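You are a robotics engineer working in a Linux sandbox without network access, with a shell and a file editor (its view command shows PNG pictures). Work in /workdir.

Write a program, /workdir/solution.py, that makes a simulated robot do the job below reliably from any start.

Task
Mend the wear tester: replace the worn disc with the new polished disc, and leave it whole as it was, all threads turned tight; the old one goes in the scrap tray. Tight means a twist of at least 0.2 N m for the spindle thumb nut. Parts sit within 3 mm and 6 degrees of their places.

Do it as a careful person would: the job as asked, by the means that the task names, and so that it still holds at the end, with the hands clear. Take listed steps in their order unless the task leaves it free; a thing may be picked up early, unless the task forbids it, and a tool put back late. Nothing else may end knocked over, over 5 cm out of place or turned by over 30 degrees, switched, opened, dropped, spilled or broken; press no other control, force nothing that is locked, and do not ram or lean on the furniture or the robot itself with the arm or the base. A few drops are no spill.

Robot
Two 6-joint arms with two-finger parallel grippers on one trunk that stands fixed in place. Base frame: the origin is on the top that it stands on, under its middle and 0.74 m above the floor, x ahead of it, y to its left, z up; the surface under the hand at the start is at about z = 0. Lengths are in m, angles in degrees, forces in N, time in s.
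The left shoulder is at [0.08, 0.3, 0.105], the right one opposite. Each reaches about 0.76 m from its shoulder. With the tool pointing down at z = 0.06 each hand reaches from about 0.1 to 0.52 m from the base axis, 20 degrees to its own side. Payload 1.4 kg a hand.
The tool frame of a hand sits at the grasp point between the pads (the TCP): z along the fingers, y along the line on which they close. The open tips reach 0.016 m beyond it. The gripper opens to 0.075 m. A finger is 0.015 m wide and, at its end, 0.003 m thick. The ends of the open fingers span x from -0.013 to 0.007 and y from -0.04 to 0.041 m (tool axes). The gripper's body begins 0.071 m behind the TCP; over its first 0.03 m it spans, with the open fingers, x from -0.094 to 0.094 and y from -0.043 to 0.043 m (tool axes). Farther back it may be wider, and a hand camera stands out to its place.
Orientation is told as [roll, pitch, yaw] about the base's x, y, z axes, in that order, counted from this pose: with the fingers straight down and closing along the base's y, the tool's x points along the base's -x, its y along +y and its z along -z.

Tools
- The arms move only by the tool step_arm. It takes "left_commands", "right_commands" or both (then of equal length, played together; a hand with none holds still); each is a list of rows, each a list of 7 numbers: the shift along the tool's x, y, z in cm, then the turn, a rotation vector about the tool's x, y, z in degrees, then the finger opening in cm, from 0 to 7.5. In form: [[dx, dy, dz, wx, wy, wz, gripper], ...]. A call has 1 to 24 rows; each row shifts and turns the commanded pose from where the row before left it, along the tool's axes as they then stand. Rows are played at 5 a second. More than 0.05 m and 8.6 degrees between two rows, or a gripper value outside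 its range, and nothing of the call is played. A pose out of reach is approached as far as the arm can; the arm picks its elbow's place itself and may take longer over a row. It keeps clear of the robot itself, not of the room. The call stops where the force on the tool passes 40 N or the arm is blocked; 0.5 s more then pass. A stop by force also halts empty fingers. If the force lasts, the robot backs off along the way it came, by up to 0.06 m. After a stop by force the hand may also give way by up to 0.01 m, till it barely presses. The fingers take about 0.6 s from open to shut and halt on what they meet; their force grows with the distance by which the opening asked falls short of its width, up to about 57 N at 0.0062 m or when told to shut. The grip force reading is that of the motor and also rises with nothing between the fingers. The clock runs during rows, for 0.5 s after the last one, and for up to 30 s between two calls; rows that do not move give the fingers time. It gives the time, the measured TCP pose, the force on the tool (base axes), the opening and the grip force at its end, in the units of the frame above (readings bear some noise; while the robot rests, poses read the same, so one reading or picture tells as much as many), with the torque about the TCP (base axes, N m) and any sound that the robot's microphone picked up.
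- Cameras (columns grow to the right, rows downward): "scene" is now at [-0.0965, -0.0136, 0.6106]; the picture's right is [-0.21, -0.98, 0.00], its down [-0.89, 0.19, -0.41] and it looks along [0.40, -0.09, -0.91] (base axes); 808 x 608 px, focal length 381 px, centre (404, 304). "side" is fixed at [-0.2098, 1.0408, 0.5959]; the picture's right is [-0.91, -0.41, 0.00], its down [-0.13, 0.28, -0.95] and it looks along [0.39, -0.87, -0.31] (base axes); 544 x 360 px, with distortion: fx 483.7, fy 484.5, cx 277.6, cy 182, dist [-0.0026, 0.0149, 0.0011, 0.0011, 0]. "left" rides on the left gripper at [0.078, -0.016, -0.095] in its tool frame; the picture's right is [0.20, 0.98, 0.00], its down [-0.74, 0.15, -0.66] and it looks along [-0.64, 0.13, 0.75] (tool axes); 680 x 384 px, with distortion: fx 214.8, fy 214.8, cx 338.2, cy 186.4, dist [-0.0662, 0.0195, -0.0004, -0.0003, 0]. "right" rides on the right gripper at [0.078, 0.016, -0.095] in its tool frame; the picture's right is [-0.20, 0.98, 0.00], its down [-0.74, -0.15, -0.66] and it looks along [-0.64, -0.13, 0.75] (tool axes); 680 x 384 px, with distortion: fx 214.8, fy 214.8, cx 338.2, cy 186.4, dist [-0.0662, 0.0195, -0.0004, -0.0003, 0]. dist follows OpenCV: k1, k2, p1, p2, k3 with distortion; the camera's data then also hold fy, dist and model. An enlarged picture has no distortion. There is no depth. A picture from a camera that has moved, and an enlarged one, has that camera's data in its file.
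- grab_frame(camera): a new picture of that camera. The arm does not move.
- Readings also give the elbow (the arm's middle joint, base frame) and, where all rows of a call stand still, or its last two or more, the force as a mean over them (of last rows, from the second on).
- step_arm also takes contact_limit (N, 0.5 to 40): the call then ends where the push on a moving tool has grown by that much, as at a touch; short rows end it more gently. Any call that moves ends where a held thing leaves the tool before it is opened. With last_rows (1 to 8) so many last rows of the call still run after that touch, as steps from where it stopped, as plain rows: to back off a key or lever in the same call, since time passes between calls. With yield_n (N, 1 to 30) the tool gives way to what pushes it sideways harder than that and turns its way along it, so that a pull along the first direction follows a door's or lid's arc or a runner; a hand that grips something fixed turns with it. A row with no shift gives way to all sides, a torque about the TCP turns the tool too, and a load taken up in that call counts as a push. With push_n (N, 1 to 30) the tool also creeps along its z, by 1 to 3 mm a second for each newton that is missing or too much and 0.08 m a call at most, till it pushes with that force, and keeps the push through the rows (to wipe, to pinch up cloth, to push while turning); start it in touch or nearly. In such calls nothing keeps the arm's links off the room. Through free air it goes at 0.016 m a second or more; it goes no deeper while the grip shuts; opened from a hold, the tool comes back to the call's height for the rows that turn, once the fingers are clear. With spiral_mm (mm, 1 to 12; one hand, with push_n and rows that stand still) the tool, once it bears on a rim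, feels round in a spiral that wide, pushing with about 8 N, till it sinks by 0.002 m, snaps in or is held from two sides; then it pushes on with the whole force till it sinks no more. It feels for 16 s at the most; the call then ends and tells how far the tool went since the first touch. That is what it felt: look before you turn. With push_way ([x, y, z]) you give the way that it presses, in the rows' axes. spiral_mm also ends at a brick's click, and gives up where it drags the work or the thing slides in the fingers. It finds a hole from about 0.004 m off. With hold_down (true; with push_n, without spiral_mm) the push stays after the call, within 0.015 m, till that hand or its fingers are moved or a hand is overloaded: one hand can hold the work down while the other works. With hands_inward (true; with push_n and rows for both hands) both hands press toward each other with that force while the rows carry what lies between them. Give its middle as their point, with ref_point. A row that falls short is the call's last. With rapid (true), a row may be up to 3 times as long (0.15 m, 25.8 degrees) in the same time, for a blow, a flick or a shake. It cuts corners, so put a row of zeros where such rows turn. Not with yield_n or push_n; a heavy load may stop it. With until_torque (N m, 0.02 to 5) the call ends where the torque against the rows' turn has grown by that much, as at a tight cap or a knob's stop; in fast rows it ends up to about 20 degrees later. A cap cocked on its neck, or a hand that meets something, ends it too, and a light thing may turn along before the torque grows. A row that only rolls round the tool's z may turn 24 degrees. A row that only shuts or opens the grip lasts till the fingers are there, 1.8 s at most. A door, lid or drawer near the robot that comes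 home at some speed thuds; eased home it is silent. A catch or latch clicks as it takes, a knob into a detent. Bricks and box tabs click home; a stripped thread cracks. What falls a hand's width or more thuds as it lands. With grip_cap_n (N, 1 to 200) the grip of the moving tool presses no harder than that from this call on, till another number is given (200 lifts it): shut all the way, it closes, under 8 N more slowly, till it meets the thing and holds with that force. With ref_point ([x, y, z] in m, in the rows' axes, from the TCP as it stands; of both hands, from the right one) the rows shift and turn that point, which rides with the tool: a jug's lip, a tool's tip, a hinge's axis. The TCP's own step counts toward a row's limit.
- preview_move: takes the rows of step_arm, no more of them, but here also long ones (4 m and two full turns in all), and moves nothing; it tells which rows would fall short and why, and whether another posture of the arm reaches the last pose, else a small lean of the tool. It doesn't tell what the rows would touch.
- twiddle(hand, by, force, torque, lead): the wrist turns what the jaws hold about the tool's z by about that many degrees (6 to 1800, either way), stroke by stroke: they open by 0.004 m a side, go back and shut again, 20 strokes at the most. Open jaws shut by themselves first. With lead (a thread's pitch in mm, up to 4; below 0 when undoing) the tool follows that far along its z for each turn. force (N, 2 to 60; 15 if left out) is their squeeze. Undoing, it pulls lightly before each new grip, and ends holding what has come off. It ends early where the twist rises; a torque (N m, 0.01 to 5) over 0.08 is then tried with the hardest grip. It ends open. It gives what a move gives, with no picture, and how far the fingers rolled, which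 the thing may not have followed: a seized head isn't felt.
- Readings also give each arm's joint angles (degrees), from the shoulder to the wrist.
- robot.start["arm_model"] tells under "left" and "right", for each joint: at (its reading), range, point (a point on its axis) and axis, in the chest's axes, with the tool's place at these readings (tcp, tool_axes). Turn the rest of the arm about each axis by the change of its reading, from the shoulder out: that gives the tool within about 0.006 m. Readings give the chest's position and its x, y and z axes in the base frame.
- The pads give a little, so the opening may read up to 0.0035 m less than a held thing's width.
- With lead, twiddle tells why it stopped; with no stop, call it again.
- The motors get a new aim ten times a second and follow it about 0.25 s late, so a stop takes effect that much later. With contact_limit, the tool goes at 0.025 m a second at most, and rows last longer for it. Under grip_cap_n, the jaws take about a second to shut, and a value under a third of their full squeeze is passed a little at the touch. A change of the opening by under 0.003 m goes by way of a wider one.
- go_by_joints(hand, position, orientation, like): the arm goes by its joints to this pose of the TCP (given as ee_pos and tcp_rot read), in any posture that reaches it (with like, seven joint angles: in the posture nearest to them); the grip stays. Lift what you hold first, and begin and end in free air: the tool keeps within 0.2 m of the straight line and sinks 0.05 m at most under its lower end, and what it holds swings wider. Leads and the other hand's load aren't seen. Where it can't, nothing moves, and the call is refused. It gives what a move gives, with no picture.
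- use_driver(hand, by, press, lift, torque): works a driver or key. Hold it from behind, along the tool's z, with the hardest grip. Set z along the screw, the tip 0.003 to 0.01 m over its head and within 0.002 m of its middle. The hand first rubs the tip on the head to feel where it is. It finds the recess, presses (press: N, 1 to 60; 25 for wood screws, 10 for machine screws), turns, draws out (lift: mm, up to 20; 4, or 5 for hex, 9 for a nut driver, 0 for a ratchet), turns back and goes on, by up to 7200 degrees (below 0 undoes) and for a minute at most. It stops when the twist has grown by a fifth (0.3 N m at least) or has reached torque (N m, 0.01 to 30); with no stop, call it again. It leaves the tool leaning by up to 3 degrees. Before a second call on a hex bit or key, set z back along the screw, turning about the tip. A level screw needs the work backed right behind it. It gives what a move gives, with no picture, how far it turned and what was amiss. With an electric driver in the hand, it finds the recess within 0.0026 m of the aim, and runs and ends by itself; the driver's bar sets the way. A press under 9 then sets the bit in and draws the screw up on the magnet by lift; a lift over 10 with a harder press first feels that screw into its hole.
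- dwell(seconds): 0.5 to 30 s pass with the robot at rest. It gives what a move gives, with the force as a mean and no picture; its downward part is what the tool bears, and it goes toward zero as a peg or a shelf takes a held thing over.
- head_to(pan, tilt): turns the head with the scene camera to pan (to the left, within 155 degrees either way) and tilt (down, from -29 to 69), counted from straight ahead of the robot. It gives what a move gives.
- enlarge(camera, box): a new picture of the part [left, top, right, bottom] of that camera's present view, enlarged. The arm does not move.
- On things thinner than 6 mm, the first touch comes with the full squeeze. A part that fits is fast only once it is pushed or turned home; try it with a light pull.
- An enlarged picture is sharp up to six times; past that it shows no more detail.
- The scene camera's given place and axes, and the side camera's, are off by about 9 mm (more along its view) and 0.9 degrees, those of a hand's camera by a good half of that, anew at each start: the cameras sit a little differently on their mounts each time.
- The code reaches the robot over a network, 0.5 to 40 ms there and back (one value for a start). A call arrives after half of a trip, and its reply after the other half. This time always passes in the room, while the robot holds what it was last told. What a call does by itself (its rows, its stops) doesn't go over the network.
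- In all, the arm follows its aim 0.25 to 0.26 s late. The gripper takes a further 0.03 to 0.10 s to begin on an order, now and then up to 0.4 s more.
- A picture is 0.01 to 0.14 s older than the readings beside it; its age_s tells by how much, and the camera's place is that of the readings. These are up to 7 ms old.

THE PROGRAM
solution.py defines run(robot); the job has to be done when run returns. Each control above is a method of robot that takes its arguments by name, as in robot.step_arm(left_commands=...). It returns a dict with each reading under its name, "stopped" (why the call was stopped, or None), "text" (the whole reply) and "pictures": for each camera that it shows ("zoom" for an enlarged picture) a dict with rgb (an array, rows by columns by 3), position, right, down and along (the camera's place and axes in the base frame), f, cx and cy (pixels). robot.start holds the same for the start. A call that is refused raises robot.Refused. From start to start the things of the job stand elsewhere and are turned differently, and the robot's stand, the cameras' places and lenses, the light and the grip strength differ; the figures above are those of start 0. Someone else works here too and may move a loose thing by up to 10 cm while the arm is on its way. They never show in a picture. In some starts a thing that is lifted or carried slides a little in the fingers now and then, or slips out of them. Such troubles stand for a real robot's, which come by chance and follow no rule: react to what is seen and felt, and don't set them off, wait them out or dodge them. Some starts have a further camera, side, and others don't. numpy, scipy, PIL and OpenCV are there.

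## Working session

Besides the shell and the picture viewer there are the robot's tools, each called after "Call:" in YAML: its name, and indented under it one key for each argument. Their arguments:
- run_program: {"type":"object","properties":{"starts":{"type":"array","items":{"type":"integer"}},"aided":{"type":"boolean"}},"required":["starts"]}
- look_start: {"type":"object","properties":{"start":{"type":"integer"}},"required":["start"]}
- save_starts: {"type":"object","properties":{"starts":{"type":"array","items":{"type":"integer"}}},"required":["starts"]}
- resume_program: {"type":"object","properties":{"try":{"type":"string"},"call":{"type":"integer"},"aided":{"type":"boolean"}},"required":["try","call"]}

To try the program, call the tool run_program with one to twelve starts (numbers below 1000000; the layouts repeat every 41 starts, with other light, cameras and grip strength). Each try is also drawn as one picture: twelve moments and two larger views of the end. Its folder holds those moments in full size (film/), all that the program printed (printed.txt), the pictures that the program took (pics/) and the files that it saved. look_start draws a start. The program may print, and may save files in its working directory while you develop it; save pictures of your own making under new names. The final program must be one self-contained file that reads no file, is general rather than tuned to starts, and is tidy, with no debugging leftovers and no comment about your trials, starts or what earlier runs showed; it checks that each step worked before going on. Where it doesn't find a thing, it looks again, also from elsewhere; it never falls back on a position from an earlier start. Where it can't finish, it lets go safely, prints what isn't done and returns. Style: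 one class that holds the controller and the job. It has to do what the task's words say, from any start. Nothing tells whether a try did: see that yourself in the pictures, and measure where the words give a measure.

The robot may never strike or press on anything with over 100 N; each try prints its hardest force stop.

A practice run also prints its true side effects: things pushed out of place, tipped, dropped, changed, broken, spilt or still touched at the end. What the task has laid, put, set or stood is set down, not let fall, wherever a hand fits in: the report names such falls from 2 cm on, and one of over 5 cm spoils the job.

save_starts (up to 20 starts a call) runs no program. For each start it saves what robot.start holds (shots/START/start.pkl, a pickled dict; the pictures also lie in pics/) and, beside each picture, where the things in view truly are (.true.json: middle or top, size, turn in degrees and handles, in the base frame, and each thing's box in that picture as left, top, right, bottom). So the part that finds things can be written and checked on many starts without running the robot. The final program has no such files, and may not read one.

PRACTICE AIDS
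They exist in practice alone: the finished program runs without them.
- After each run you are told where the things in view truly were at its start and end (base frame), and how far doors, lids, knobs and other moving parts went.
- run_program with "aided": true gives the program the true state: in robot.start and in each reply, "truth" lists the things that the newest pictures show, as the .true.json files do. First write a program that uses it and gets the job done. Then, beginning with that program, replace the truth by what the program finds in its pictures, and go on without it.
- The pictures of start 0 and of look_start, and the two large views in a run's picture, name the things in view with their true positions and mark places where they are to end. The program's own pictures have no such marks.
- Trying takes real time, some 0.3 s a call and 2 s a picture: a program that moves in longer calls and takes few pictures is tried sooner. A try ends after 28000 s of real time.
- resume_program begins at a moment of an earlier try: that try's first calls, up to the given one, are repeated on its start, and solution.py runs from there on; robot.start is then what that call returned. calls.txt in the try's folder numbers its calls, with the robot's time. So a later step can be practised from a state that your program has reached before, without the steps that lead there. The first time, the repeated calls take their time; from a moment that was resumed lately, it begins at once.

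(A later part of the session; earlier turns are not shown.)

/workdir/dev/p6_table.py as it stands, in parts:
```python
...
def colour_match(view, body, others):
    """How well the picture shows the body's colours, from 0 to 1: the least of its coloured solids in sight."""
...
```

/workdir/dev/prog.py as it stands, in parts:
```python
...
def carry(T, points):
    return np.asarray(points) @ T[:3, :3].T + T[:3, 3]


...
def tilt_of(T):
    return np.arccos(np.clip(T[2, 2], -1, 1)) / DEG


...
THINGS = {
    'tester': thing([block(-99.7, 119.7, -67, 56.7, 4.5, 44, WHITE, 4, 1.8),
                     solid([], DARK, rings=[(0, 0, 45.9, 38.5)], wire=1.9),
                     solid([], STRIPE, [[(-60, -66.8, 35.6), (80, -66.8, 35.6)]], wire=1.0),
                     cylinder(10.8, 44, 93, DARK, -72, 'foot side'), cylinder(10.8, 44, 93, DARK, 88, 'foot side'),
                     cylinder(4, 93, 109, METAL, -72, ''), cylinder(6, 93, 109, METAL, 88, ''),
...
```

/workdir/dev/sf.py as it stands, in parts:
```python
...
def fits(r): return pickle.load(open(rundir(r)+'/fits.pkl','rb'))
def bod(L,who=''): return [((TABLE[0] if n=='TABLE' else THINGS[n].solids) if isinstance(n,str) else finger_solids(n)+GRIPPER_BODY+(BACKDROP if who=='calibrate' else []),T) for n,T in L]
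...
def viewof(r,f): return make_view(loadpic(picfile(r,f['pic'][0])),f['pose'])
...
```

```bash
cd /workdir/dev; sed -n 480,980p p7_job.py
```

```text
        q = polar(hand.arm, T)
        choices = (from_polar(hand.arm, q - (0, 0, 0, lean, ease * q[4], 0))
                   for ease in (0, 0.3, 0.6, 1) for lean in np.arange(0, 45, 1.5))
        return next((choice for choice in choices if self.room(hand, choice) > room), T)

    def cloud(self, hand):
        """Points all over the hand and its load, in the tool frame."""
        return np.vstack([hand_cloud(round(hand.gap if hand.holds else max(hand.gap, hand.opening), 2))]
                         + [carry(inv(self.pose(hand)) @ T, surface_points(solids, 0.012))
                            for solids, T in self.bodies(hand.name)])

    def clearance(self, hand, T, cloud, bodies):
        """For a cloud on the tool at T: its and the forearm's distance to known things, its distance to strays,
        and its ease, which falls below zero as it nears the arm's own base."""
        points, own = carry(T, cloud), self.links(hand, self.as_read(hand, T))
        other = self.left if hand is self.right else self.right
        forearm = np.linspace(*own[2][:2], 6) + hand.offset
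        both = np.vstack([forearm, points])
        distances = [distance_to_segment(both, a, b) - radius - 0.025 for a, b, radius in self.links(other, other.read)]
        distances += [distance_to_segment(both, *POLE[:2]) - POLE[2], distance_to_bodies(both, bodies), both[:, 2]]
        nearest = np.min(distances, 0)
        inner = min(distance_to_segment(points, a, b).min() - radius for a, b, radius in own[:2] + [hand.arm.foot])
        return (min(nearest[:6].min() - own[2][2], nearest[6:].min()), cell_values(self.stray, points).min(),
                -(min(inner - 0.025, 0) / 0.013) ** 2)

    def obstacles(self, hand, but=None):
        bodies = [(THINGS[name].solids, self.where(name)) for name in self.places
                  if but not in (name, self.places[name][0]) and self.root(name) in THINGS]
        return bodies + [self.gripper(other) for other in self.hands if other is not hand]

    def best_stance(self, hand, name, place, grip, spins, rise):
        """The best of the turns about a part's axis for the tool to work there and rise: (merit, tool pose)."""
        cloud = hand_cloud(min(THINGS[name].width + 2 * FINGER_ROOM, WIDE_OPEN))
        cloud, bodies = cloud[cloud[:, 2] < -12 * MM], self.obstacles(hand, name)
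        best = (-np.inf, None)
        for spin in spins:
            T = place @ turn(z=spin) @ grip
            room = min(self.room(hand, T), self.room(hand, raised(T, rise)))
            merit = 0.3 * min(room, 12) - (polar(hand.arm, T)[5] / 80) ** 2
            if merit + 5 > best[0]:
                known, stray, ease = self.clearance(hand, T, cloud, bodies)
                merit += min(known, 0.02) / 0.005 + min(stray, 0.02) / 0.02 + ease - 20 * (room < 1 or known < 3 * MM)
                best = max(best, (merit, T), key=lambda stance: stance[0])
        return best

    def stance_on(self, hand, name, target, grip):
        return self.best_stance(hand, name, self.where(target) @ seat(name, target), grip,
                                [0] if name == 'bridge' else range(0, 360, 10), engagement(name, target) + 0.008)

    def plan_grasp(self, name, target, hands):
        """The hand, and the tool's pose on a part, that suit both where it stands and where it is to go."""
        part, support, place, plans = THINGS[name], self.places[name][0], self.where(name), []
        tips = part.tips if support in THINGS else max(part.tips, 0.8 * MM)
        for hand, (rank, lean), flip in product(hands, enumerate(part.leans), (0, 180) if part is BRIDGE else (0,)):
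            grip = grip_on(part, lean, tips)
            if part is BRIDGE:  # the pin has to rise between the gripper's body and its camera
                grip = shift(BUSH) @ turn(z=flip) @ shift(0.02 + 0.09 * np.tan(lean * DEG)) @ grip
            merit, T = self.best_stance(hand, name, place, grip, range(0, 360, part.symmetry or 10),
                                        engagement(name, support) + 0.008)
            if target != 'table':
                merit = min(merit, self.stance_on(hand, name, target, grip)[0])
            plans.append(NS(merit=merit - 0.15 * rank + 2 * (hand is hands[0]), hand=hand, grasp=inv(place) @ T,
                            width=part.width, way=place[:3, 2], out=UP))
        return max(plans, key=lambda plan: plan.merit)

    def plan_rescue(self, name):
        """A grasp on a part that lies awkwardly; best one by which it can be stood upright."""
        part, T = THINGS[name], self.where(name)
        own = carry(T, surface_points(part.solids, 8 * MM))
        best = NS(merit=-np.inf)
        for hand, (tool, width) in product(self.hands, grips_around(part, T)):
            way = -tool[:3, 2]
            out = unit(np.maximum(T[:3, 2], (-1, -1, 0))) if self.places[name][0] == 'bridge' else way
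            path = [shift(*step) @ tool for step in (0 * way, 0.02 * way, 0.04 * way, 0.06 * way, 0.07 * out)]
            room = min(self.room(hand, pose) for pose in path)
            if room < 1:
                continue
            down = resting_grip(part, inv(tool) @ T)
            awkward = tilt_of(inv(T) @ tool @ FINGERS_DOWN) / 5 if name == 'pin' else down.rest / 18
            merit = (0.3 * min(room, 10) - 2 * (hand is self.left) - abs(down.tilt - down.rest) / 10 - awkward
                     - (polar(hand.arm, tool)[5] / 100) ** 2 + way[2])
            if merit + 7 < best.merit:
                continue
            bodies, cloud = self.obstacles(hand, name), hand_cloud(min(width + 2 * FINGER_ROOM, WIDE_OPEN))
            known, stray, ease = np.min([self.clearance(hand, raised(pose, 4 * MM), cloud, bodies) for pose in path], 0)
            scrape = min(distance_to_bodies(own + out * back, bodies).min() for back in (0.01, 0.02, 0.04))
            merit += (min(known, 4 * MM) + min(scrape, 0)) / MM - 10 * (known < MM) + min(stray, 0.02) / 0.007 + ease
            if merit > best.merit:
                best = NS(merit=merit, hand=hand, grasp=inv(T) @ tool, width=width, way=way, out=out)
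        return best

    def plan(self, name, target):
        """How to take a part for its way to the target or, where that can't be, for setting it down more handily."""
        if name == 'pin' or (tilt_of(self.where(name)) > 45 if name == 'bridge' else self.astray(name)):
            return self.plan_rescue(name)
        plan = self.plan_grasp(name, target, [self.left, self.right] if target == 'tray' else [self.right])
        if plan.merit < -5 and self.places[name][0] == 'table':
            plan = self.plan_grasp(name, 'table', self.hands) if name == 'bridge' else self.plan_rescue(name)
            plan.merit -= 10
        return plan

    def parking(self, hand, name, down):
        """A tool pose that sets the held part down on bare table, clear of everything and handy for taking it again."""
        part, base, held = THINGS[name], self.right.arm.base, self.places[name]
        under = distance_to_bodies((GRID + 0.003 * UP).reshape(-1, 3), self.standing()).reshape(self.table.shape)
        free = distance_transform_edt((self.table > 0) & (under > 0.005)) * CELL
        grip = turn(z=-yaw_of(down.tool @ FINGERS_DOWN)) @ down.tool
        lying = settled(part, tipped(part, grip @ held[1], down.rest), [TABLE])
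        shape = carry(lying, surface_points(part.solids, 0.01))
        usual = hand is self.right and down.tilt == 0 and tilt_of(grip) > 152 and part is not BRIDGE
        stances = []
        for roll in (0, -30, 30) if usual else range(-150, 181, 30):
            spots = []
            for bearing, radius in product(np.arange(-110, 111, 5), np.arange(0.19, 0.39, 0.015)):
                place = shift(*base) @ turn(z=bearing) @ shift(radius) @ turn(z=roll)
                margin = cell_values(free, carry(place, shape)).min()
                far = np.linalg.norm(place[:2, 3] - self.where('tester')[:2, 3])
                if margin > 0.012 and np.linalg.norm(place[:3, 3] - hand.arm.base) < 0.5:
                    spots.append((min(margin, 0.055) / 0.012 - far / 0.25 - abs(radius - 0.27) / 0.15, place))
            tried = [(merit + self.best_stance(hand, name, raised(place, 5 * MM), grip, [0], 0.03)[0], place)
                     for merit, place in sorted(spots, key=lambda spot: -spot[0])[:40]]
            if tried:
                merit, place = max(tried, key=lambda stance: stance[0])
                if down.rest or part is BRIDGE:
                    self.assign(name, 'table', place @ lying)
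                    merit += max(self.plan(name, AS_FOUND[name]).merit, -30)
                    self.assign(name, *held)
                stances.append((merit, place @ grip))
        if not stances:
            raise RuntimeError(f'there is no free place for the {name}')
        return max(stances, key=lambda stance: stance[0])[1]

    def travel(self, hand, goal):
        """Goes to a pose in free air by the lowest and shortest way that is clear and within reach."""
        cloud, bodies = self.cloud(hand), self.obstacles(hand)
        start, end = polar(hand.arm, self.pose(hand)), polar(hand.arm, goal)
        top, best = max(start[2], end[2]), (-np.inf, None)
        for inward, lift in product((0.0, 0.05, 0.1, 0.16), (0.0, 0.03, 0.06, 0.1, 0.15, -0.03, -0.06)):
            cost = (abs(lift) + inward) / 0.1
            if -cost < best[0]:
                continue
            corners = np.array([start] * 3 + [end] * 3)
            corners[1:5, 2] = min(top + lift, max(top, 0.25))
            corners[2:4, 1] = np.minimum(corners[2:4, 1], max(start[1] - inward, end[1] - inward, 0.18))
            path = [self.reachable(hand, from_polar(hand.arm, q)) for a, b in zip(corners, corners[1:])
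                    for q in np.linspace(a, b, int(np.ceil(np.linalg.norm((b - a) / WAYPOINT))) + 1)[1:]] or [goal]
            gaps = np.array([(*self.clearance(hand, T, cloud, bodies), self.room(hand, T)) for T in path])
            lack = np.minimum(gaps.min(0) - np.min([gaps[0], gaps[-1], (0.025, 0.015, 0, 3)], 0), 0)
            best = max(best, (np.sum(lack / (2 * MM, 0.015, 1, 0.5)) - cost, path), key=lambda way: way[0])
        hand.trim = hand.trim * 0
        self.move(hand, best[1], 0.03)

    # ------------------------------------------------------------ handling parts

    def hover(self, hand, goal):
        self.expect_error(hand, goal)
        self.travel(hand, self.reachable(hand, goal))

    def hover_over(self, hand, name, goal):
        """Brings the tool to a pose over a thing and makes sure that the thing is there."""
        self.hover(hand, goal)
        if not self.look_at(hand, name, 0.028):
            self.lose(self.root(name))

    def approach(self, name, plan):
        """Brings the open fingers to just short of a part."""
        hand = plan.hand

        def goal(back):
            return shift(*plan.way * back) @ self.where(name) @ plan.grasp

        tips = carry(goal(0), FINGERTIP)
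        above = ((corners_of([(THINGS[name].solids, self.where(name))]) - tips) @ plan.way).max()
        top = above + self.extent(name)[1] - THINGS[name].height
        threaded = (name, self.places[name][0]) == ('nut', 'tester')
        hand.opening = NUT_OPENING if threaded else min(plan.width + 2 * FINGER_ROOM, WIDE_OPEN)
        self.hover_over(hand, name, goal(top + 0.025))
        self.descend(hand, self.reachable(hand, goal(min(above + 0.006, 0.022))), tries=1)

    def pick(self, name, plan):
        hand, support = plan.hand, self.places[name][0]
        threaded = (name, support) == ('nut', 'tester')
        self.approach(name, plan)
        free = not threaded or self.nut_rise >= THREAD
        if free:
            self.look_at(hand, name)
            self.descend(hand, self.where(name) @ plan.grasp, 1.2 * MM)
            self.grip(hand, name, plan.width)
            held = centred(THINGS[name], inv(self.pose(hand)) @ self.where(name), inv(plan.grasp))
        if threaded and not (free and self.comes_up(hand, self.nut_level())):
            self.unscrew(hand, self.where(name) @ plan.grasp)
            held = inv(plan.grasp)
        rise = 0.03 if self.astray(name) else engagement(name, support) + 0.008
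        self.assign(name, hand.name, held)
        hand.holds = name
        clear = shift(*plan.out * rise) @ self.pose(hand)
        self.move(hand, [clear, self.reachable(hand, shift(*plan.out * (0.018 + self.extent(name)[0])) @ clear)], 6 * MM)
        self.look_at_load(hand)

    def touch_down(self, hand, goal):
        """Lowers the load toward the goal until it no longer follows, then eases off; gives its height over the goal."""
        high = self.pose(hand)[2, 3] - goal[2, 3]
        for _ in range(8):
            before, aim = high, max(high - PRESS, min(high, 0) - PRESS / 2)
            self.move(hand, [raised(goal, aim)], 4 * MM)
            high = self.pose(hand)[2, 3] - goal[2, 3]
            if before - high < 2 * MM or (high < 2.5 * MM and high - aim > 5 * MM):
                break
        self.move(hand, [raised(goal, high - 2 * MM)], rest=0)
        return high

    def release(self, hand, name, support, local):
        """Opens the fingers and takes them up past the part; a tool that leans far first draws back."""
        hand.holds = None
        self.assign(name, support, local)
        self.set_fingers(hand, hand.width + 2 * FINGER_ROOM)
        T = self.pose(hand) @ shift(z=-0.025 * (tilt_of(self.pose(hand)) < 144))
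        top = corners_of([(THINGS[name].solids, self.where(name))])[:, 2].max()
        rise = max(top + self.extent(name)[1] - THINGS[name].height + 0.02 - carry(T, FINGERTIP)[2], 0)
        self.move(hand, [self.reachable(hand, raised(T, share * rise)) for share in np.linspace(0, 1, 4)], 0.012)

    def set_down(self, hand):
        name, part = hand.holds, THINGS[hand.holds]
        self.survey()
        down = resting_grip(part, self.places[name][1])
        self.misses = 0
        goal = self.parking(hand, name, down)
        drop = self.extent(name)[0]
        self.hover(hand, raised(goal, drop + 0.04))
        self.descend(hand, raised(goal, drop + 0.012), tries=1)
        high = self.touch_down(hand, raised(goal, max(-lowest(finger_solids(hand.gap), goal), 0)))
        if high > 0.02:
            raise RuntimeError(f'the {name} met something on its way down')
        self.learn_pose(hand, raised(self.pose(hand), -high))
        T = tipped(part, self.where(name), down.rest)
        self.release(hand, name, 'table', settled(part, raised(T, -lowest(part.solids, T)), [TABLE]))
        if not (self.examine(name) if down.tilt else self.look_at(hand, name, 0.012)):
            self.lose(name)

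    def let_go(self, hand):
        """Lowers the load onto whatever is under it, and leaves it there."""
        name = hand.holds
        self.touch_down(hand, raised(self.pose(hand), -lowest(THINGS[name].solids, self.where(name))))
        self.release(hand, name, 'table', self.where(name))

    def put_on(self, hand, target):
        name = hand.holds
        depth = engagement(name, target)
        T = self.stance_on(hand, name, target, inv(self.places[name][1]))[1]
        local = inv(self.where(target)) @ T @ self.places[name][1]
        aside = carry(turn(z=137 * self.misses), [1.2 * MM * (self.misses > 1), 0, 0])

        def goal(height=0.0):
            return self.where(target) @ shift(*aside + height * UP) @ local @ inv(self.places[name][1])

        hover = depth + 0.028 + self.extent(name)[0] / 2
        if target == 'pin' and not self.pin_known:
            self.hover_over(hand, target, goal(hover) @ shift(-0.025))
            self.check_seat(hand, 'pin')
        self.hover_over(hand, target, goal(hover))
        self.look_at_load(hand)
        self.descend(hand, self.reachable(hand, goal(depth + 0.012)), tries=1)
        self.misses += 1
        if name == 'nut':
            self.screw(hand, goal(THREAD))
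        else:
            self.look_at(hand, target)
            self.descend(hand, goal(depth + 0.003), height_counts=False)
            self.pin_known = False
            if self.touch_down(hand, goal()) > (10 if target == 'tray' else 3) * MM:
                raise RuntimeError(f'the {name} did not go home')
        self.misses = 0
        self.release(hand, name, target, local)
        self.look_at(hand, target)
        self.check_seat(hand, name)

    # ------------------------------------------------------------ the thumb nut

    def rehearse(self, hand, T, way):
        """Rolls the tool from the pose T about the spindle, from end to end of the wrist's range, in the way
        that loosens (1) or tightens (-1). Gives this stroke with the aims that keep the tool on its course."""
        def rolled(spin):
            axis = self.where('tester')
            return self.reachable(hand, axis @ turn(z=spin - polar(hand.arm, T)[5]) @ inv(axis) @ T, 5.5)

        free = [spin for spin in range(-120, 121, 5) if self.room(hand, rolled(spin)) > 5.5]
        if len(free) < 10:
            raise RuntimeError('the nut is out of reach')
        spins, aims = np.linspace(min(free), max(free), 5)[::way], []
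        for spin in spins:
            hand.trim = difference(hand.aim, hand.read)
            self.move(hand, [rolled(0)] * (not aims) + [rolled(spin)], 0.06, rapid=True)
            self.look_at(hand, 'tester')
            aims.append(nudged(hand.aim, difference(rolled(spin), self.pose(hand))))
        return NS(first=rolled(spins[0]), angle=spins[-1] - spins[0], aims=aims)

    def roll(self, hand, aims):
        if not self.follow(hand, aims, 0.06, rapid=True):
            raise RuntimeError(f'the {hand.name} wrist was stopped')

    def roll_back(self, hand, stroke, height):
        """Returns to the stroke's beginning and brings the whole stroke over the spindle at this height."""
        self.roll(hand, stroke.aims[-2::-1])
        if not self.look_at(hand, 'tester'):
            self.lose('tester')
        miss = difference(at(stroke.first, (*stroke.first[:2, 3], height)), self.pose(hand))
        stroke.aims = [nudged(aim, miss) for aim in stroke.aims]
        self.follow(hand, stroke.aims[:1], rest=0)

    def nut_level(self):
        """The tool's height when it grips the nut."""
        return self.where('nut')[2, 3] + THINGS['nut'].tips + FINGERTIP[2]

    def nut_turned(self, angle):
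        self.nut_rise = np.clip(self.nut_rise + PITCH * angle / 360, 0, THREAD)
        self.places['nut'] = ('tester', raised(seat('nut', 'tester'), self.nut_rise))
        self.tight = False

    def take_nut(self, hand, stroke):
        self.set_fingers(hand, NUT_OPENING)
        self.roll_back(hand, stroke, self.nut_level())
        self.grip(hand, 'nut', THINGS['nut'].width)

    def comes_up(self, hand, level):
        """Tries the nut with a light pull; if it comes up from this level, it stays up."""
        aim, before = hand.aim, hand.read[2, 3]
        self.follow(hand, [raised(aim, 13 * MM)], 5 * MM)
        if hand.read[2, 3] - before > 3 * MM:
            self.look_at(hand, 'tester')
            if self.pose(hand)[2, 3] - level > 3 * MM:
                return True
        self.follow(hand, [aim], rest=0)
        return False

    def unscrew(self, hand, T):
        """Turns the nut off, stroke by stroke, and ends holding it."""
        self.set_fingers(hand, NUT_OPENING)
        stroke = self.rehearse(hand, T, 1)
        for _ in range(int(1.7 * THREAD / PITCH * 360 / stroke.angle)):
            self.take_nut(hand, stroke)
            self.roll(hand, stroke.aims[1:])
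            self.nut_turned(stroke.angle)
            if self.nut_rise > THREAD - 2 * PITCH and self.comes_up(hand, self.nut_level()):
                self.nut_rise = THREAD
                return
        raise RuntimeError('the nut does not come off')

    def screw(self, hand, T):
        """Starts the held nut on the thread, which it meets with the tool at T, runs it down and tightens it."""
        stroke = self.rehearse(hand, raised(T, 9 * MM), -1)
        self.roll_back(hand, stroke, stroke.first[2, 3])
        self.descend(hand, raised(stroke.first, -6 * MM))
        self.move(hand, [raised(stroke.first, -18 * MM)], 3 * MM)
        self.follow(hand, [raised(aim, -16 * MM) for aim in stroke.aims[1:]], 0.03)
        stroke.aims = [raised(aim, -10 * MM) for aim in stroke.aims]
        self.follow(hand, stroke.aims[-1:], rest=0)
        if self.comes_up(hand, T[2, 3]):
            raise RuntimeError('the nut did not catch the thread')
        hand.holds = None
        self.nut_turned(stroke.angle)
        self.tighten(hand, stroke)

    def tighten(self, hand, stroke):
        """Runs the nut down; near its seat in short steps, until the twist is great enough."""
        for _ in range(int(1.7 * THREAD / PITCH * 360 / -stroke.angle)):
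            self.take_nut(hand, stroke)
            self.nut_turned(stroke.angle)
            if self.nut_rise > PITCH / 3:
                self.roll(hand, stroke.aims[1:])
                continue
            for A, B in zip(stroke.aims, stroke.aims[1:]):
                for share in (0.25, 0.5, 0.75, 1.0):
                    self.roll(hand, [blend(A, B, share)])
                    if hand.twist > TIGHT:
                        self.nut_rise, self.tight = 0.0, True
                        return
        raise RuntimeError('the nut does not get tight')

    def retighten(self, plan):
        self.approach('nut', plan)
        self.tighten(plan.hand, self.rehearse(plan.hand, self.where('nut') @ plan.grasp, -1))
        self.release(plan.hand, 'nut', 'tester', seat('nut', 'tester'))
        self.look_at(plan.hand, 'tester')
        self.check_seat(plan.hand, 'nut')

    # ------------------------------------------------------------ the whole job

    def is_at(self, name, target):
        support, local = self.places[name]
        if support != target or target == 'table':
            return support == target and (name == 'pin' or not self.astray(name))
        return self.tight if name == 'nut' else (local - seat(name, target))[2, 3] < 3 * MM

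    def transfer(self, name, target):
        """Brings a part from wherever it is now to the target; one that lies awkwardly is first stood on the table."""
        self.find_lost()
        if target == 'pin':
            self.transfer('pin', 'bridge')
        for _ in range(6):
            if self.is_at(name, target):
                return
            if name == 'bridge' == self.places['pin'][0] and tilt_of(self.where(name)) > 45:
                self.transfer('pin', 'table')
            for hand in self.hands:
                if hand.holds not in (None, name):
                    self.set_down(hand)
            hand = next((hand for hand in self.hands if hand.holds == name), None)
            if hand is None:
                plan = self.plan(name, target)
                if plan.merit < -35:
                    raise RuntimeError(f'the {name} is out of reach')
                hand = plan.hand
                self.make_way(hand)
                if name == 'nut' and self.places[name][0] == target and self.nut_rise < THREAD:
                    self.retighten(plan)
                    continue
                self.pick(name, plan)
            if target != 'table' and self.can_fit(hand, target):
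                self.put_on(hand, target)
            else:
                self.set_down(hand)
        raise RuntimeError(f'the {name} cannot be taken in the right way')

    def can_fit(self, hand, target):
        """Whether the held part sits in the fingers so that it can go on the target."""
        name, held = hand.holds, self.places[hand.holds][1]
        if 180 - tilt_of(held) > {'nut': 6, 'pin': MOST_LEAN + 5}.get(name, TABLE_LEAN):
            return False
        if hand is self.left and target != 'tray':
            return False
        return self.misses % 5 < 4 and self.stance_on(hand, name, target, inv(held))[0] > -5

    def make_way(self, hand):
        """Takes the other arm out of this one's way, and makes this one ready."""
        if hand is self.left and polar(self.right.arm, self.right.read)[0] > -30:
            self.look_out(self.right, -40)
        if hand is self.right and np.linalg.norm(self.left.read[:3, 3] - self.left.home[:3, 3]) > 0.05:
            self.hover(self.left, self.left.home)
        self.introduce(hand)

    def back_off(self):
        """After a setback: lifts the hand from among the things."""
        hand = self.active
        if not hand.holds:
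            self.set_fingers(hand, max(hand.gap + 2 * FINGER_ROOM, NUT_OPENING))
        lifted = [raised(self.pose(hand), rise) for rise in (0.015, 0.03, 0.045)]
        self.drive(hand, [self.reachable(hand, T) for T in lifted if T[2, 3] < 0.22])

    def find_lost(self):
        for name in THINGS:
            if self.places[name][0] == 'lost':
                self.find(name)
                if name == 'bridge' == self.places['pin'][0]:
                    self.places['pin'] = ('lost', self.where('pin'))

    def persist(self, action, *arguments):
        for attempt in range(8):
            try:
                if attempt:
                    self.back_off()
                return action(*arguments)
            except (RuntimeError, self.robot.Refused) as setback:
                print('Setback:', setback)
        raise RuntimeError('too many setbacks')

    def prepare(self):
        self.first_pictures = [self.survey()]
        self.find_lost()
        self.introduce(self.right)
        self.first_pictures.append(self.survey())

    def withdraw(self):
        """Sets down whatever is held and takes the hands clear."""
        for hand in (hand for hand in self.hands if hand.holds):
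            try:
                self.set_down(hand)
            except RuntimeError:
                if hand.holds:
                    self.let_go(hand)
        self.make_way(self.right)
        self.look_out(self.right, -20)

    def run(self, steps=STEPS):
        remaining = list(steps)
        try:
            if not self.first_pictures:
                self.persist(self.prepare)
            while remaining:
                self.persist(self.transfer, *remaining[0])
                remaining.pop(0)
        except RuntimeError:
            print('Not done:', '; '.join(f'{name} to {target}' for name, target in remaining))
        try:
            self.persist(self.withdraw)
        except RuntimeError:
            print('The hands could not be taken clear.')


def run(robot):
    WearTesterRepair(robot).run()
```

```bash
cd /workdir/dev; cat hook.py; cat ed.py; cat lg.sh; cat t22.py; cat sf.py
```

```text
# ================================================================ DEV HOOK (not in the final program)
import pickle as _pk, time as _tm, traceback as _tb, sys as _sys


class _Spy:
    def __init__(s, r): s._r = r; s.n = 0; s.start = r.start; s.Refused = r.Refused; s.truth = {t['name']: t for t in r.start.get('truth', [])}; s.last = r.start; s.t = 0
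    def __getattr__(s, k):
        f = getattr(s._r, k)
        def g(**kw):
            rep = f(**kw); s.n += 1
            for t in rep.get('truth', []): s.truth[t['name']] = t
            if 'time_s' in rep: s.t = rep['time_s']
            if 'right_ee_pos' in rep: s.last = rep
            ex = {a: b for a, b in rep.items() if not a.startswith(('left_', 'right_', 'chest', 'head', 'time', 'text', 'truth', 'pictures', 'stopped', 'right joints', 'left joints'))}
            if k in ('step_arm', 'twiddle', 'dwell') and (rep.get('stopped') or ex or k != 'step_arm'):
                h = kw.get('hand') or ('left' if 'left_commands' in kw else 'right')
                _log(f"  #{s.n} {k} {({a: b for a, b in kw.items() if 'commands' not in a})} STOP {rep.get('stopped')} {ex} F{rep[h + '_force']} M{rep[h + '_ft_torque']} gap {rep[h + '_finger_gap']}")
            return rep
        return g


_lines = []
_TN = {'tester': 'wear tester base', 'worn disc': 'worn disc', 'new disc': 'polished disc', 'washer': 'clamp washer', 'nut': 'spindle thumb nut', 'bridge': 'pin bridge', 'pin': 'wear pin', 'weight': 'pin weight', 'tray': 'scrap tray', 'stand': 'disc stand'}
def _log(t): _lines.append(t)
def _pv(h, T): return np.round(polar(h.arm, T) * (1, 1e3, 1e3, 1, 1, 1)).astype(int)
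def _v(d): return '[%s|%s]' % (' '.join('%.1f' % x for x in np.asarray(d[:3]) * 1e3), ' '.join('%.1f' % x for x in np.asarray(d[3:]) / DEG))


class Dev(WearTesterRepair):
    fits = []; target = None
    def names(s, bodies):
        out = []
        for solids, T in bodies:
            n = [k for k, t in THINGS.items() if t.solids is solids]
            out.append((n[0] if n else 'TABLE' if solids is TABLE[0] else [h.gap for h in s.hands if solids[0] is finger_solids(h.gap)[0]][0], T))
        return out
    def picture(s, camera, box=None):
        p = super().picture(camera, box); s.picno = (s.robot.n, camera if box is None else 'zoom', camera); return p
    def fit(s, view, bodies, others, pivot, sigma, search, spacing):
        f = super().fit(view, bodies, others, pivot, sigma, search, spacing); who = _sys._getframe(1).f_code.co_name
        b = s.names(bodies)
        s.fits.append(dict(pic=s.picno, who=who, pose=view.pose, bodies=b, others=s.names(others), pivot=pivot, sigma=sigma, search=search, spacing=spacing, motion=f.motion, share=f.share, count=f.count, reads={h.name: h.read for h in s.hands}, truth=dict(s.robot.truth)))
        _log(f'  #{s.picno[0]} fit{len(s.fits) - 1} {who} {[n for n, _ in b if isinstance(n, str)][-2:]} d{_v(f.d)} share {f.share:.2f} n {f.count} merit {f.merit:.2f} ev {f.evidence:.0f}')
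        return f
    def descend(s, hand, goal, *a, **k):
        n = s.robot.n; m = super().descend(hand, goal, *a, **k)
        _log(f"  #{s.robot.n} descend z {goal[2, 3] * 1e3:.1f} calls {s.robot.n - n} miss{_v(m)} trim{_v(hand.trim)} F{s.robot.last[hand.name + '_force']}"); return m
    def touch_down(s, hand, goal, *a):
        h = super().touch_down(hand, goal, *a); _log(f'  #{s.robot.n} touch high {h * 1e3:.1f} off{_v(difference(s.pose(hand), goal))}'); return h
    def set_fingers(s, hand, o):
        super().set_fingers(hand, o); _log(f"  #{s.robot.n} fingers {o * 1e3:.0f} gap {hand.gap * 1e3:.1f} force {s.robot.last[hand.name + '_grasp_force']} F{s.robot.last[hand.name + '_force']}")
    def travel(s, hand, goal):
        t = _tm.process_time(); super().travel(hand, goal); _log(f'  #{s.robot.n} travel {hand.name} {np.round(polar(hand.arm, goal) * (1, 1e3, 1e3, 1, 1, 1)).astype(int)} cpu {_tm.process_time() - t:.1f}')
    def look_at(s, hand, name, search=0.006):
        r = super().look_at(hand, name, search); tr = s.robot.truth
        if hand.holds and search < 0.01 and s.root(name) == 'tester' and _TN[hand.holds] in tr:
            B = s.where('tester'); b = tr[_TN['tester']]; TB = shift(*b['centre']) @ turn(z=b['yaw']) @ shift(-.010, .00515, -.0545)
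            t = carry(inv(TB), tr[_TN[hand.holds]]['centre']); m = carry(inv(B) @ s.where(hand.holds), [0, 0, THINGS[hand.holds].height / 2])
            _log(f"    load est-true {np.round((m - t) * 1e3, 1)} tilt {tilt_of(s.where(hand.holds)):.1f}/{tr[_TN[hand.holds]]['tilt']}".replace('    ', '  ~'))
        return r
    def plan_rescue(s, name):
        return super().plan_rescue(name)
    def plan(s, name, target):
        t = _tm.process_time(); p = super().plan(name, target)
        if _sys._getframe(1).f_code.co_name == 'transfer':
            if p.merit < -1e3: _log('  plan none'); return p
            d = resting_grip(THINGS[name], inv(p.grasp))
            _log(f'  plan merit {p.merit:.1f} {p.hand.name} {_pv(p.hand, s.where(name) @ p.grasp)} w {p.width * 1e3:.0f} down {d.tilt}->{d.rest} cpu {_tm.process_time() - t:.1f}')
        return p
    def parking(s, hand, name, down):
        t = _tm.process_time(); g = super().parking(hand, name, down); _log(f'  parking {_pv(hand, g)} {down.tilt}->{down.rest} cpu {_tm.process_time() - t:.1f}'); return g
    def cmp(s, name):
        t = s.robot.truth.get(_TN[name], {}); T = s.where(name)
        return f"{name} {s.places[name][0]} mid {np.round(middle(THINGS[name], T), 3)} tilt {tilt_of(T):.0f} yaw {yaw_of(T):.0f} | truth {t.get('centre')} tilt {t.get('tilt')} yaw {t.get('yaw')}"
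    def examine(s, name):
        _log(f'  #{s.robot.n} examine {s.cmp(name)}'); r = super().examine(name); _log(f'  #{s.robot.n} examined {r} {s.cmp(name)}'); return r
    def identify(s, name, view, guesses, *a):
        n = len(_lines); k = len(s.fits); t = _tm.process_time(); r = super().identify(name, view, guesses, *a)
        L = sorted(zip(_lines[n:], s.fits[k:]), key=lambda l: -float(l[0].split()[-1])); del _lines[n:]
        for l, f in L[:3]: _log(l + ' tilt %.0f z %.0f' % (tilt_of(f['motion'] @ f['bodies'][0][1]), 1e3 * lowest(THINGS[name].solids, f['motion'] @ f['bodies'][0][1])))
        if len(guesses) > 1: _log(f'  identify {len(guesses)} guesses cpu {_tm.process_time() - t:.1f}'); return r
    def follow(s, hand, aims, pace=8 * MM, rest=1, **o):
        key = hand.holds, s.target
        if hand.holds and aims and DROPS.get(key) is not None and _sys._getframe(3).f_code.co_name in ('pick', 'travel'):
            DROPS[key] -= np.sum(np.linalg.norm(np.diff([hand.aim[:3, 3]] + [a[:3, 3] for a in aims], axis=0), axis=1))
            if DROPS[key] < 0:
                left = DROPS.pop(key); pts = [hand.aim] + list(aims); k = len(pts) - 1
                while True:
                    d = np.linalg.norm(pts[k][:3, 3] - pts[k - 1][:3, 3])
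                    if d + left >= 0: break
                    left += d; k -= 1
                super().follow(hand, pts[1:k] + [blend(pts[k - 1], pts[k], (d + left) / d)], pace, 0)
                _log(f'!! TEST DROP {key} #{s.robot.n}'); s.play(hand, [[0.] * 6 + [min(hand.gap * 100 + 1.2, 7.5)]] * 4 + [[0.] * 7] * 4); s.check_hold(hand)
        return super().follow(hand, aims, pace, rest, **o)
    def back_off(s):
        _log(f'!! back off #{s.robot.n}')
        try: super().back_off()
        except RuntimeError as e: _log(f'!! #{s.robot.n} {e}'); raise
    def find(s, name):
        try: super().find(name)
        finally:
            _log(f"  #{s.robot.n} found {s.cmp(name)}")
    def roll(s, hand, aims):
        super().roll(hand, aims)
        if len(aims) == 1: _log(f'  #{s.robot.n} twist {hand.twist}')
    def roll_back(s, hand, stroke, height):
        a = stroke.aims[0]; super().roll_back(hand, stroke, height); _log(f'  #{s.robot.n} back miss{_v(difference(stroke.aims[0], a))}')
    def comes_up(s, hand, level):
        z = hand.read[2, 3]; r = super().comes_up(hand, level); _log(f'  #{s.robot.n} pull {r} {(hand.read[2, 3] - z) * 1e3:.1f}'); return r
    def transfer(s, name, target):
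        if name == 'pin' and s.is_at(name, target): return
        if name != 'pin': s.stepno = STEPS.index((name, target))
        _log(f'== {name} -> {target} #{s.robot.n} t={s.robot.t}')
        _pk.dump(({k: v for k, v in vars(s).items() if k != 'robot'}, STEPS.index((name, target)) if name != 'pin' else s.stepno), open(f'state_{s.robot.n}.pkl', 'wb'))
        if (name, target) == STOP_AT: raise SystemExit
        s.target = target if name != 'pin' else s.target
        try: return super().transfer(name, target)
        except RuntimeError as e: _log(f'!! #{s.robot.n} {e}'); raise


RESUME, STOP_AT, DROPS, PLAN = None, None, {}, {}
def _layout(robot):
    import json
    c = [t['centre'] for t in robot.start.get('truth', []) if t['name'] == 'wear tester base']
    L = json.load(open('/workdir/dev/layouts.json'))
    return int(min(L, key=lambda k: np.linalg.norm(np.subtract(L[k], c[0])))) if c else None


def run(robot):
    spy = _Spy(robot); k = 0
    global STOP_AT
    if PLAN:
        p = dict(PLAN.get(_layout(robot), {})); last = p.pop('stop', None); DROPS.clear(); DROPS.update({STEPS[k]: v * MM for k, v in p.items()})
        STOP_AT = STEPS[last] if last else None
    if RESUME:
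        job = Dev.__new__(Dev); st, k = _pk.load(open(RESUME, 'rb')); vars(job).update(st); job.robot = spy; job.note(robot.start); spy.n = int(RESUME.split('_')[-1][:-4])
    else: job = Dev(spy)
    Dev.fits = []; del _lines[:]
    try: job.run(STEPS[k:])
    except SystemExit: pass
    except Exception: _log(_tb.format_exc()[-900:]); print(_tb.format_exc().splitlines()[-1])
    open('log.txt', 'w').write('\n'.join(_lines) + '\n'); _pk.dump(job.fits, open('fits.pkl', 'wb'))
    print('calls', spy.n, 't', spy.t, 'cpu %.0f' % _tm.process_time())
import re
class Ed:
    def __init__(s,f): s.f='/workdir/dev/'+f; s.s=open(s.f).read()
    def swap(s,name,new):
        a=s.s.index('    def '+name+'('); m=re.search(r'\n    (def |# ----)|\n\ndef ',s.s[a+5:]); b=a+5+m.start()+1
        s.s=s.s[:a]+(new.strip('\n')+'\n\n' if new else '')+s.s[b:]; return s.w()
    def fn(s,name,new):
        a=s.s.index('\ndef '+name+'(')+1; m=re.search(r'\n\n\n',s.s[a:]); b=a+m.start()+3 if m else len(s.s)
        s.s=s.s[:a]+(new.strip('\n')+('\n\n\n' if m else '\n') if new else '')+s.s[b:]; return s.w()
    def rep(s,a,b):
        assert s.s.count(a)==1,(s.s.count(a),a); s.s=s.s.replace(a,b); return s.w()
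    def w(s): open(s.f,'w').write(s.s); return s
#!/bin/bash
# lg.sh run [from-regex]
d=/workdir/runs/$1
sed -E "s/STOP stopped in row ([0-9]+) \((right|left) hand\): the force on the tool changed by as much as was asked; the commanded pose now lies on the row's line, as far along as the tool got \{\}/TOUCH row \1/; s/, 'TABLE'//; s/ merit 0\.[0-9]+//; s/step_arm \{'contact_limit'/{lim/" $d/log.txt | awk -v p="${2:-.}" '$0~p{f=1} f' | grep -v '^    \|^  File' | cut -c1-${W:-420}
from sf import *
import time
def redo(r,k,name,sig=None,show_=True):
    F=fits(r); f=F[k]; v=viewof(r,f); part=THINGS[name]
    others=[b for b in bod(f['others']) if not(name=='bridge' and b[0] is THINGS['pin'].solids)]
    T=f['motion']@f['bodies'][0][1]; frame=at(T if part is BRIDGE else np.eye(4),middle(part,T)); R=[]
    for G in [T]+[frame@w for w in lies(part)]:
        g=fit_shapes(v,[(part.solids,G)],others,shift(*middle(part,G)),np.multiply(f['sigma'],1) if name!='bridge' else np.array([.01,.01,.015,.15,.15,.25]),f['search'],part.spacing); X=g.motion@G
        R.append((g.evidence,g.share,colour_match(v,(part.solids,X),others),X))
    R.sort(key=lambda x:-x[0]*(.2+x[2])); t=f['truth'][{'bridge':'pin bridge','pin':'wear pin','nut':'spindle thumb nut','weight':'pin weight'}[name]]
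    print(r,k,'truth',t['centre'],t['tilt'],t['yaw'],'|',' | '.join(f'ev {e:.0f} sh {s:.2f} c {c:.2f} tilt {tilt_of(X):.0f} yaw {yaw_of(X):.0f} z {1e3*middle(part,X)[2]:.0f}' for e,s,c,X in R[:4]))
    return overlay(v,[(part.solids,R[0][3])],others,spacing=1.5*MM)
if __name__=='__main__':
    os.path.exists('m.png') and os.remove('m.png')
    save([redo('024_start%d'%s,k,'bridge') for s,k in((3,65),(3,76),(18,29),(18,58),(19,47),(19,59),(8,66),(8,67),(3,353))],3,scale=.75)
# show fits: sf.py run fitno... [-c cols] [-s scale]
import os,sys,pickle,json,glob
sys.path.insert(0,'/workdir/dev')
from prog import *
from PIL import Image
def loadpic(f):
    d=json.load(open(f[:-4]+'.json')); d['rgb']=np.array(Image.open(f).convert('RGB')); return d
def rundir(r): return f'/workdir/runs/{r}'
def fits(r): return pickle.load(open(rundir(r)+'/fits.pkl','rb'))
def bod(L,who=''): return [((TABLE[0] if n=='TABLE' else THINGS[n].solids) if isinstance(n,str) else finger_solids(n)+GRIPPER_BODY+(BACKDROP if who=='calibrate' else []),T) for n,T in L]
def picfile(r,call):
    calls=[int(l.split()[0]) for l in open(rundir(r)+'/calls.txt') if 'grab_frame' in l or 'enlarge' in l]
    files=sorted((f for f in glob.glob(rundir(r)+'/pics/*.png') if int(os.path.basename(f).split('_')[0])>0),key=lambda f:int(os.path.basename(f).split('_')[0]))
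    return files[calls[len(calls)-len(files):].index(call)]
def viewof(r,f): return make_view(loadpic(picfile(r,f['pic'][0])),f['pose'])
def overlay(view,bodies,others=[],k=1,spacing=1.5*MM):
    im=cv2.resize(view.rgb.astype('uint8'),None,fx=k,fy=k,interpolation=cv2.INTER_CUBIC)
    e=visible_edges(view,bodies,others,spacing)
    if len(e.pixels):
      o,s=match_edges(view,e,4)
      for p,oo,ss in zip(e.pixels,o,s):
        u=((p+.5)*k-.5).round().astype(int)
        cv2.circle(im,tuple(map(int,u)),1,(0,255,0) if ss>0 and abs(oo)<1.5 else (255,0,255),-1)
    return im
def save(ims,cols=2,f='/workdir/dev/m.png',scale=1):
    ims=[cv2.resize(i,None,fx=384/608,fy=384/608,interpolation=cv2.INTER_AREA) if i.shape[0]==608 else i for i in ims]
    h=max(i.shape[0] for i in ims);w=max(i.shape[1] for i in ims)
    W=np.zeros((h*((len(ims)+cols-1)//cols),w*cols,3),'uint8')
    for k,i in enumerate(ims): W[k//cols*h:k//cols*h+i.shape[0],k%cols*w:k%cols*w+i.shape[1]]=i
    if scale!=1: W=cv2.resize(W,None,fx=scale,fy=scale,interpolation=cv2.INTER_AREA)
    Image.fromarray(W).save(f)
def show(r,k,dots=True):
    f=fits(r)[k]; v=viewof(r,f)
    im=overlay(v,[(s,f['motion']@T) for s,T in bod(f['bodies'],f['who'])],bod(f['others']),spacing=max(f['spacing'],2*MM)) if dots else v.rgb.astype('uint8')
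    cv2.putText(im,f'{r} fit{k} {f["who"]}',(4,16),0,.55,(255,255,0),2); return im
if __name__=='__main__':
    if os.path.exists('/workdir/dev/m.png'): os.remove('/workdir/dev/m.png')
    a=sys.argv[1:]; cols,scale=3,.72
    if '-c' in a: i=a.index('-c'); cols=int(a[i+1]); del a[i:i+2]
    if '-s' in a: i=a.index('-s'); scale=float(a[i+1]); del a[i:i+2]
    save([show(a[0],abs(int(k)),not k.startswith('-')) for k in a[1:]],cols,scale=scale)
```

```bash
cd /workdir/dev; cat > t23.py <<'E'
from sf import *
import collections
TN={'bridge':'pin bridge','pin':'wear pin','nut':'spindle thumb nut','weight':'pin weight','washer':'clamp washer','worn disc':'worn disc','new disc':'polished disc'}
for r in sorted(os.listdir('/workdir/runs')):
    if not r.startswith(sys.argv[1]): continue
    F=fits(r); G=collections.OrderedDict()
    for k,f in enumerate(F):
        if f['who']=='identify' and f['share']>.45 and f['count']>20: G.setdefault((f['pic'],f['bodies'][0][0]),[]).append(k)
    for (pic,name),ks in G.items():
        k=max(ks,key=lambda k:F[k]['count']*F[k]['share']); f=F[k]; v=viewof(r,f); T=f['motion']@f['bodies'][0][1]; part=THINGS[name]
        others=[b for b in bod(f['others']) if not(name=='bridge' and b[0] is THINGS['pin'].solids)]
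        t=f['truth'][TN[name]]; d=np.linalg.norm(carry(T,[0,0,part.height/2])-t['centre'])
        print(r[4:],k,name,pic[2],'n',len(ks),'sh %.2f cnt %d cm %.2f dist %.0f tilt %.0f/%s'%(f['share'],f['count'],colour_match(v,(part.solids,T),others),d*1e3,tilt_of(T),t['tilt']))
E
time python3 t23.py 024
```

```text
start1 24 weight scene n 7 sh 0.92 cnt 202 cm 0.34 dist 17 tilt 1/0
start1 35 weight right n 6 sh 0.77 cnt 160 cm 0.70 dist 11 tilt 2/0
start12 72 nut scene n 20 sh 0.83 cnt 81 cm 0.53 dist 10 tilt 178/180
start12 164 nut scene n 19 sh 0.80 cnt 94 cm 0.64 dist 8 tilt 179/180
start12 242 nut scene n 12 sh 0.51 cnt 96 cm 0.21 dist 355 tilt 164/180
start12 280 nut scene n 20 sh 0.79 cnt 77 cm 0.54 dist 10 tilt 178/180
start12 372 nut scene n 6 sh 0.56 cnt 79 cm 0.46 dist 550 tilt 38/180
start12 437 nut scene n 2 sh 0.47 cnt 79 cm 0.62 dist 352 tilt 98/180
start12 487 nut scene n 19 sh 0.81 cnt 95 cm 0.65 dist 8 tilt 179/180
start12 538 nut scene n 1 sh 0.51 cnt 68 cm 0.67 dist 350 tilt 83/180
start12 582 nut scene n 6 sh 0.50 cnt 93 cm 0.46 dist 215 tilt 103/180
start12 628 nut scene n 2 sh 0.52 cnt 84 cm 0.03 dist 352 tilt 84/180
start12 671 nut scene n 12 sh 0.56 cnt 101 cm 0.06 dist 292 tilt 88/180
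start12 733 nut scene n 5 sh 0.54 cnt 92 cm 0.57 dist 303 tilt 24/180
start12 852 nut scene n 21 sh 0.78 cnt 90 cm 0.64 dist 8 tilt 177/180
start12 870 nut right n 1 sh 0.96 cnt 22 cm 0.25 dist 13 tilt 28/180
start15 19 weight right n 1 sh 0.88 cnt 185 cm 0.18 dist 16 tilt 1/2
start15 87 weight right n 1 sh 0.45 cnt 52 cm 0.57 dist 261 tilt 16/2
start15 100 weight right n 1 sh 0.90 cnt 190 cm 0.16 dist 17 tilt 2/2
start15 133 nut scene n 11 sh 0.86 cnt 120 cm 0.46 dist 16 tilt 1/0
start15 155 nut right n 3 sh 0.61 cnt 83 cm 0.47 dist 20 tilt 1/0
start16 46 nut scene n 10 sh 0.83 cnt 119 cm 0.63 dist 11 tilt 2/0
start16 66 nut right n 7 sh 0.79 cnt 107 cm 0.49 dist 5 tilt 1/0
start18 27 bridge scene n 21 sh 0.94 cnt 220 cm 0.37 dist 14 tilt 91/90
start18 58 bridge right n 7 sh 0.93 cnt 200 cm 0.03 dist 23 tilt 89/90
start18 113 pin scene n 2 sh 0.54 cnt 106 cm 0.56 dist 13 tilt 80/91
start18 145 pin right n 5 sh 0.57 cnt 82 cm 0.55 dist 16 tilt 79/91
start19 45 bridge scene n 12 sh 0.58 cnt 129 cm 0.04 dist 13 tilt 97/129
start19 59 bridge right n 7 sh 0.74 cnt 161 cm 0.25 dist 4 tilt 174/129
start19 89 pin right n 6 sh 0.50 cnt 24 cm 0.25 dist 41 tilt 175/124
start23 23 bridge right n 1 sh 0.86 cnt 195 cm 0.17 dist 9 tilt 2/0
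start23 29 pin right n 8 sh 0.71 cnt 105 cm 0.48 dist 10 tilt 4/2
start3 38 bridge scene n 26 sh 0.80 cnt 173 cm 0.24 dist 27 tilt 171/137
start3 71 bridge right n 9 sh 0.86 cnt 187 cm 0.15 dist 10 tilt 160/137
start3 234 pin scene n 2 sh 0.55 cnt 48 cm 0.36 dist 37 tilt 81/134
start3 263 pin right n 2 sh 0.63 cnt 37 cm 0.25 dist 43 tilt 81/134
start3 310 bridge scene n 25 sh 0.79 cnt 172 cm 0.22 dist 27 tilt 171/137
start3 339 bridge right n 9 sh 0.74 cnt 161 cm 0.25 dist 17 tilt 167/137
start3 359 bridge right n 4 sh 0.95 cnt 189 cm 0.25 dist 9 tilt 172/173
start3 368 bridge right n 7 sh 0.99 cnt 150 cm 0.41 dist 9 tilt 91/90
start3 375 bridge right n 8 sh 0.98 cnt 158 cm 0.44 dist 12 tilt 1/0
start3 391 bridge right n 8 sh 0.95 cnt 207 cm 0.25 dist 9 tilt 178/0
start3 402 bridge right n 7 sh 0.97 cnt 225 cm 0.45 dist 12 tilt 1/0
start7 32 bridge scene n 7 sh 0.92 cnt 153 cm 0.43 dist 26 tilt 2/0
start7 39 bridge right n 8 sh 1.00 cnt 123 cm 0.25 dist 22 tilt 180/0
start7 127 pin scene n 2 sh 0.51 cnt 80 cm 0.25 dist 180 tilt 81/4
start7 149 pin right n 1 sh 0.51 cnt 75 cm 0.25 dist 171 tilt 81/4
start7 177 bridge scene n 7 sh 0.93 cnt 154 cm 0.43 dist 25 tilt 2/0
start7 184 bridge right n 9 sh 0.90 cnt 128 cm 0.23 dist 19 tilt 179/0
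start7 193 bridge right n 8 sh 0.88 cnt 186 cm 0.03 dist 16 tilt 89/90
start7 207 bridge right n 6 sh 0.88 cnt 142 cm 0.26 dist 5 tilt 93/90
start7 217 bridge right n 8 sh 0.98 cnt 187 cm 0.41 dist 12 tilt 2/0
start8 66 bridge scene n 40 sh 0.96 cnt 208 cm 0.25 dist 14 tilt 88/90
start8 67 bridge right n 9 sh 0.93 cnt 209 cm 0.39 dist 16 tilt 89/90
start8 159 pin scene n 1 sh 0.96 cnt 23 cm 0.25 dist 87 tilt 81/93
start8 180 pin right n 9 sh 0.93 cnt 28 cm 0.25 dist 67 tilt 79/93
real	0m1.938s
user	0m2.020s
sys	0m0.075s
```

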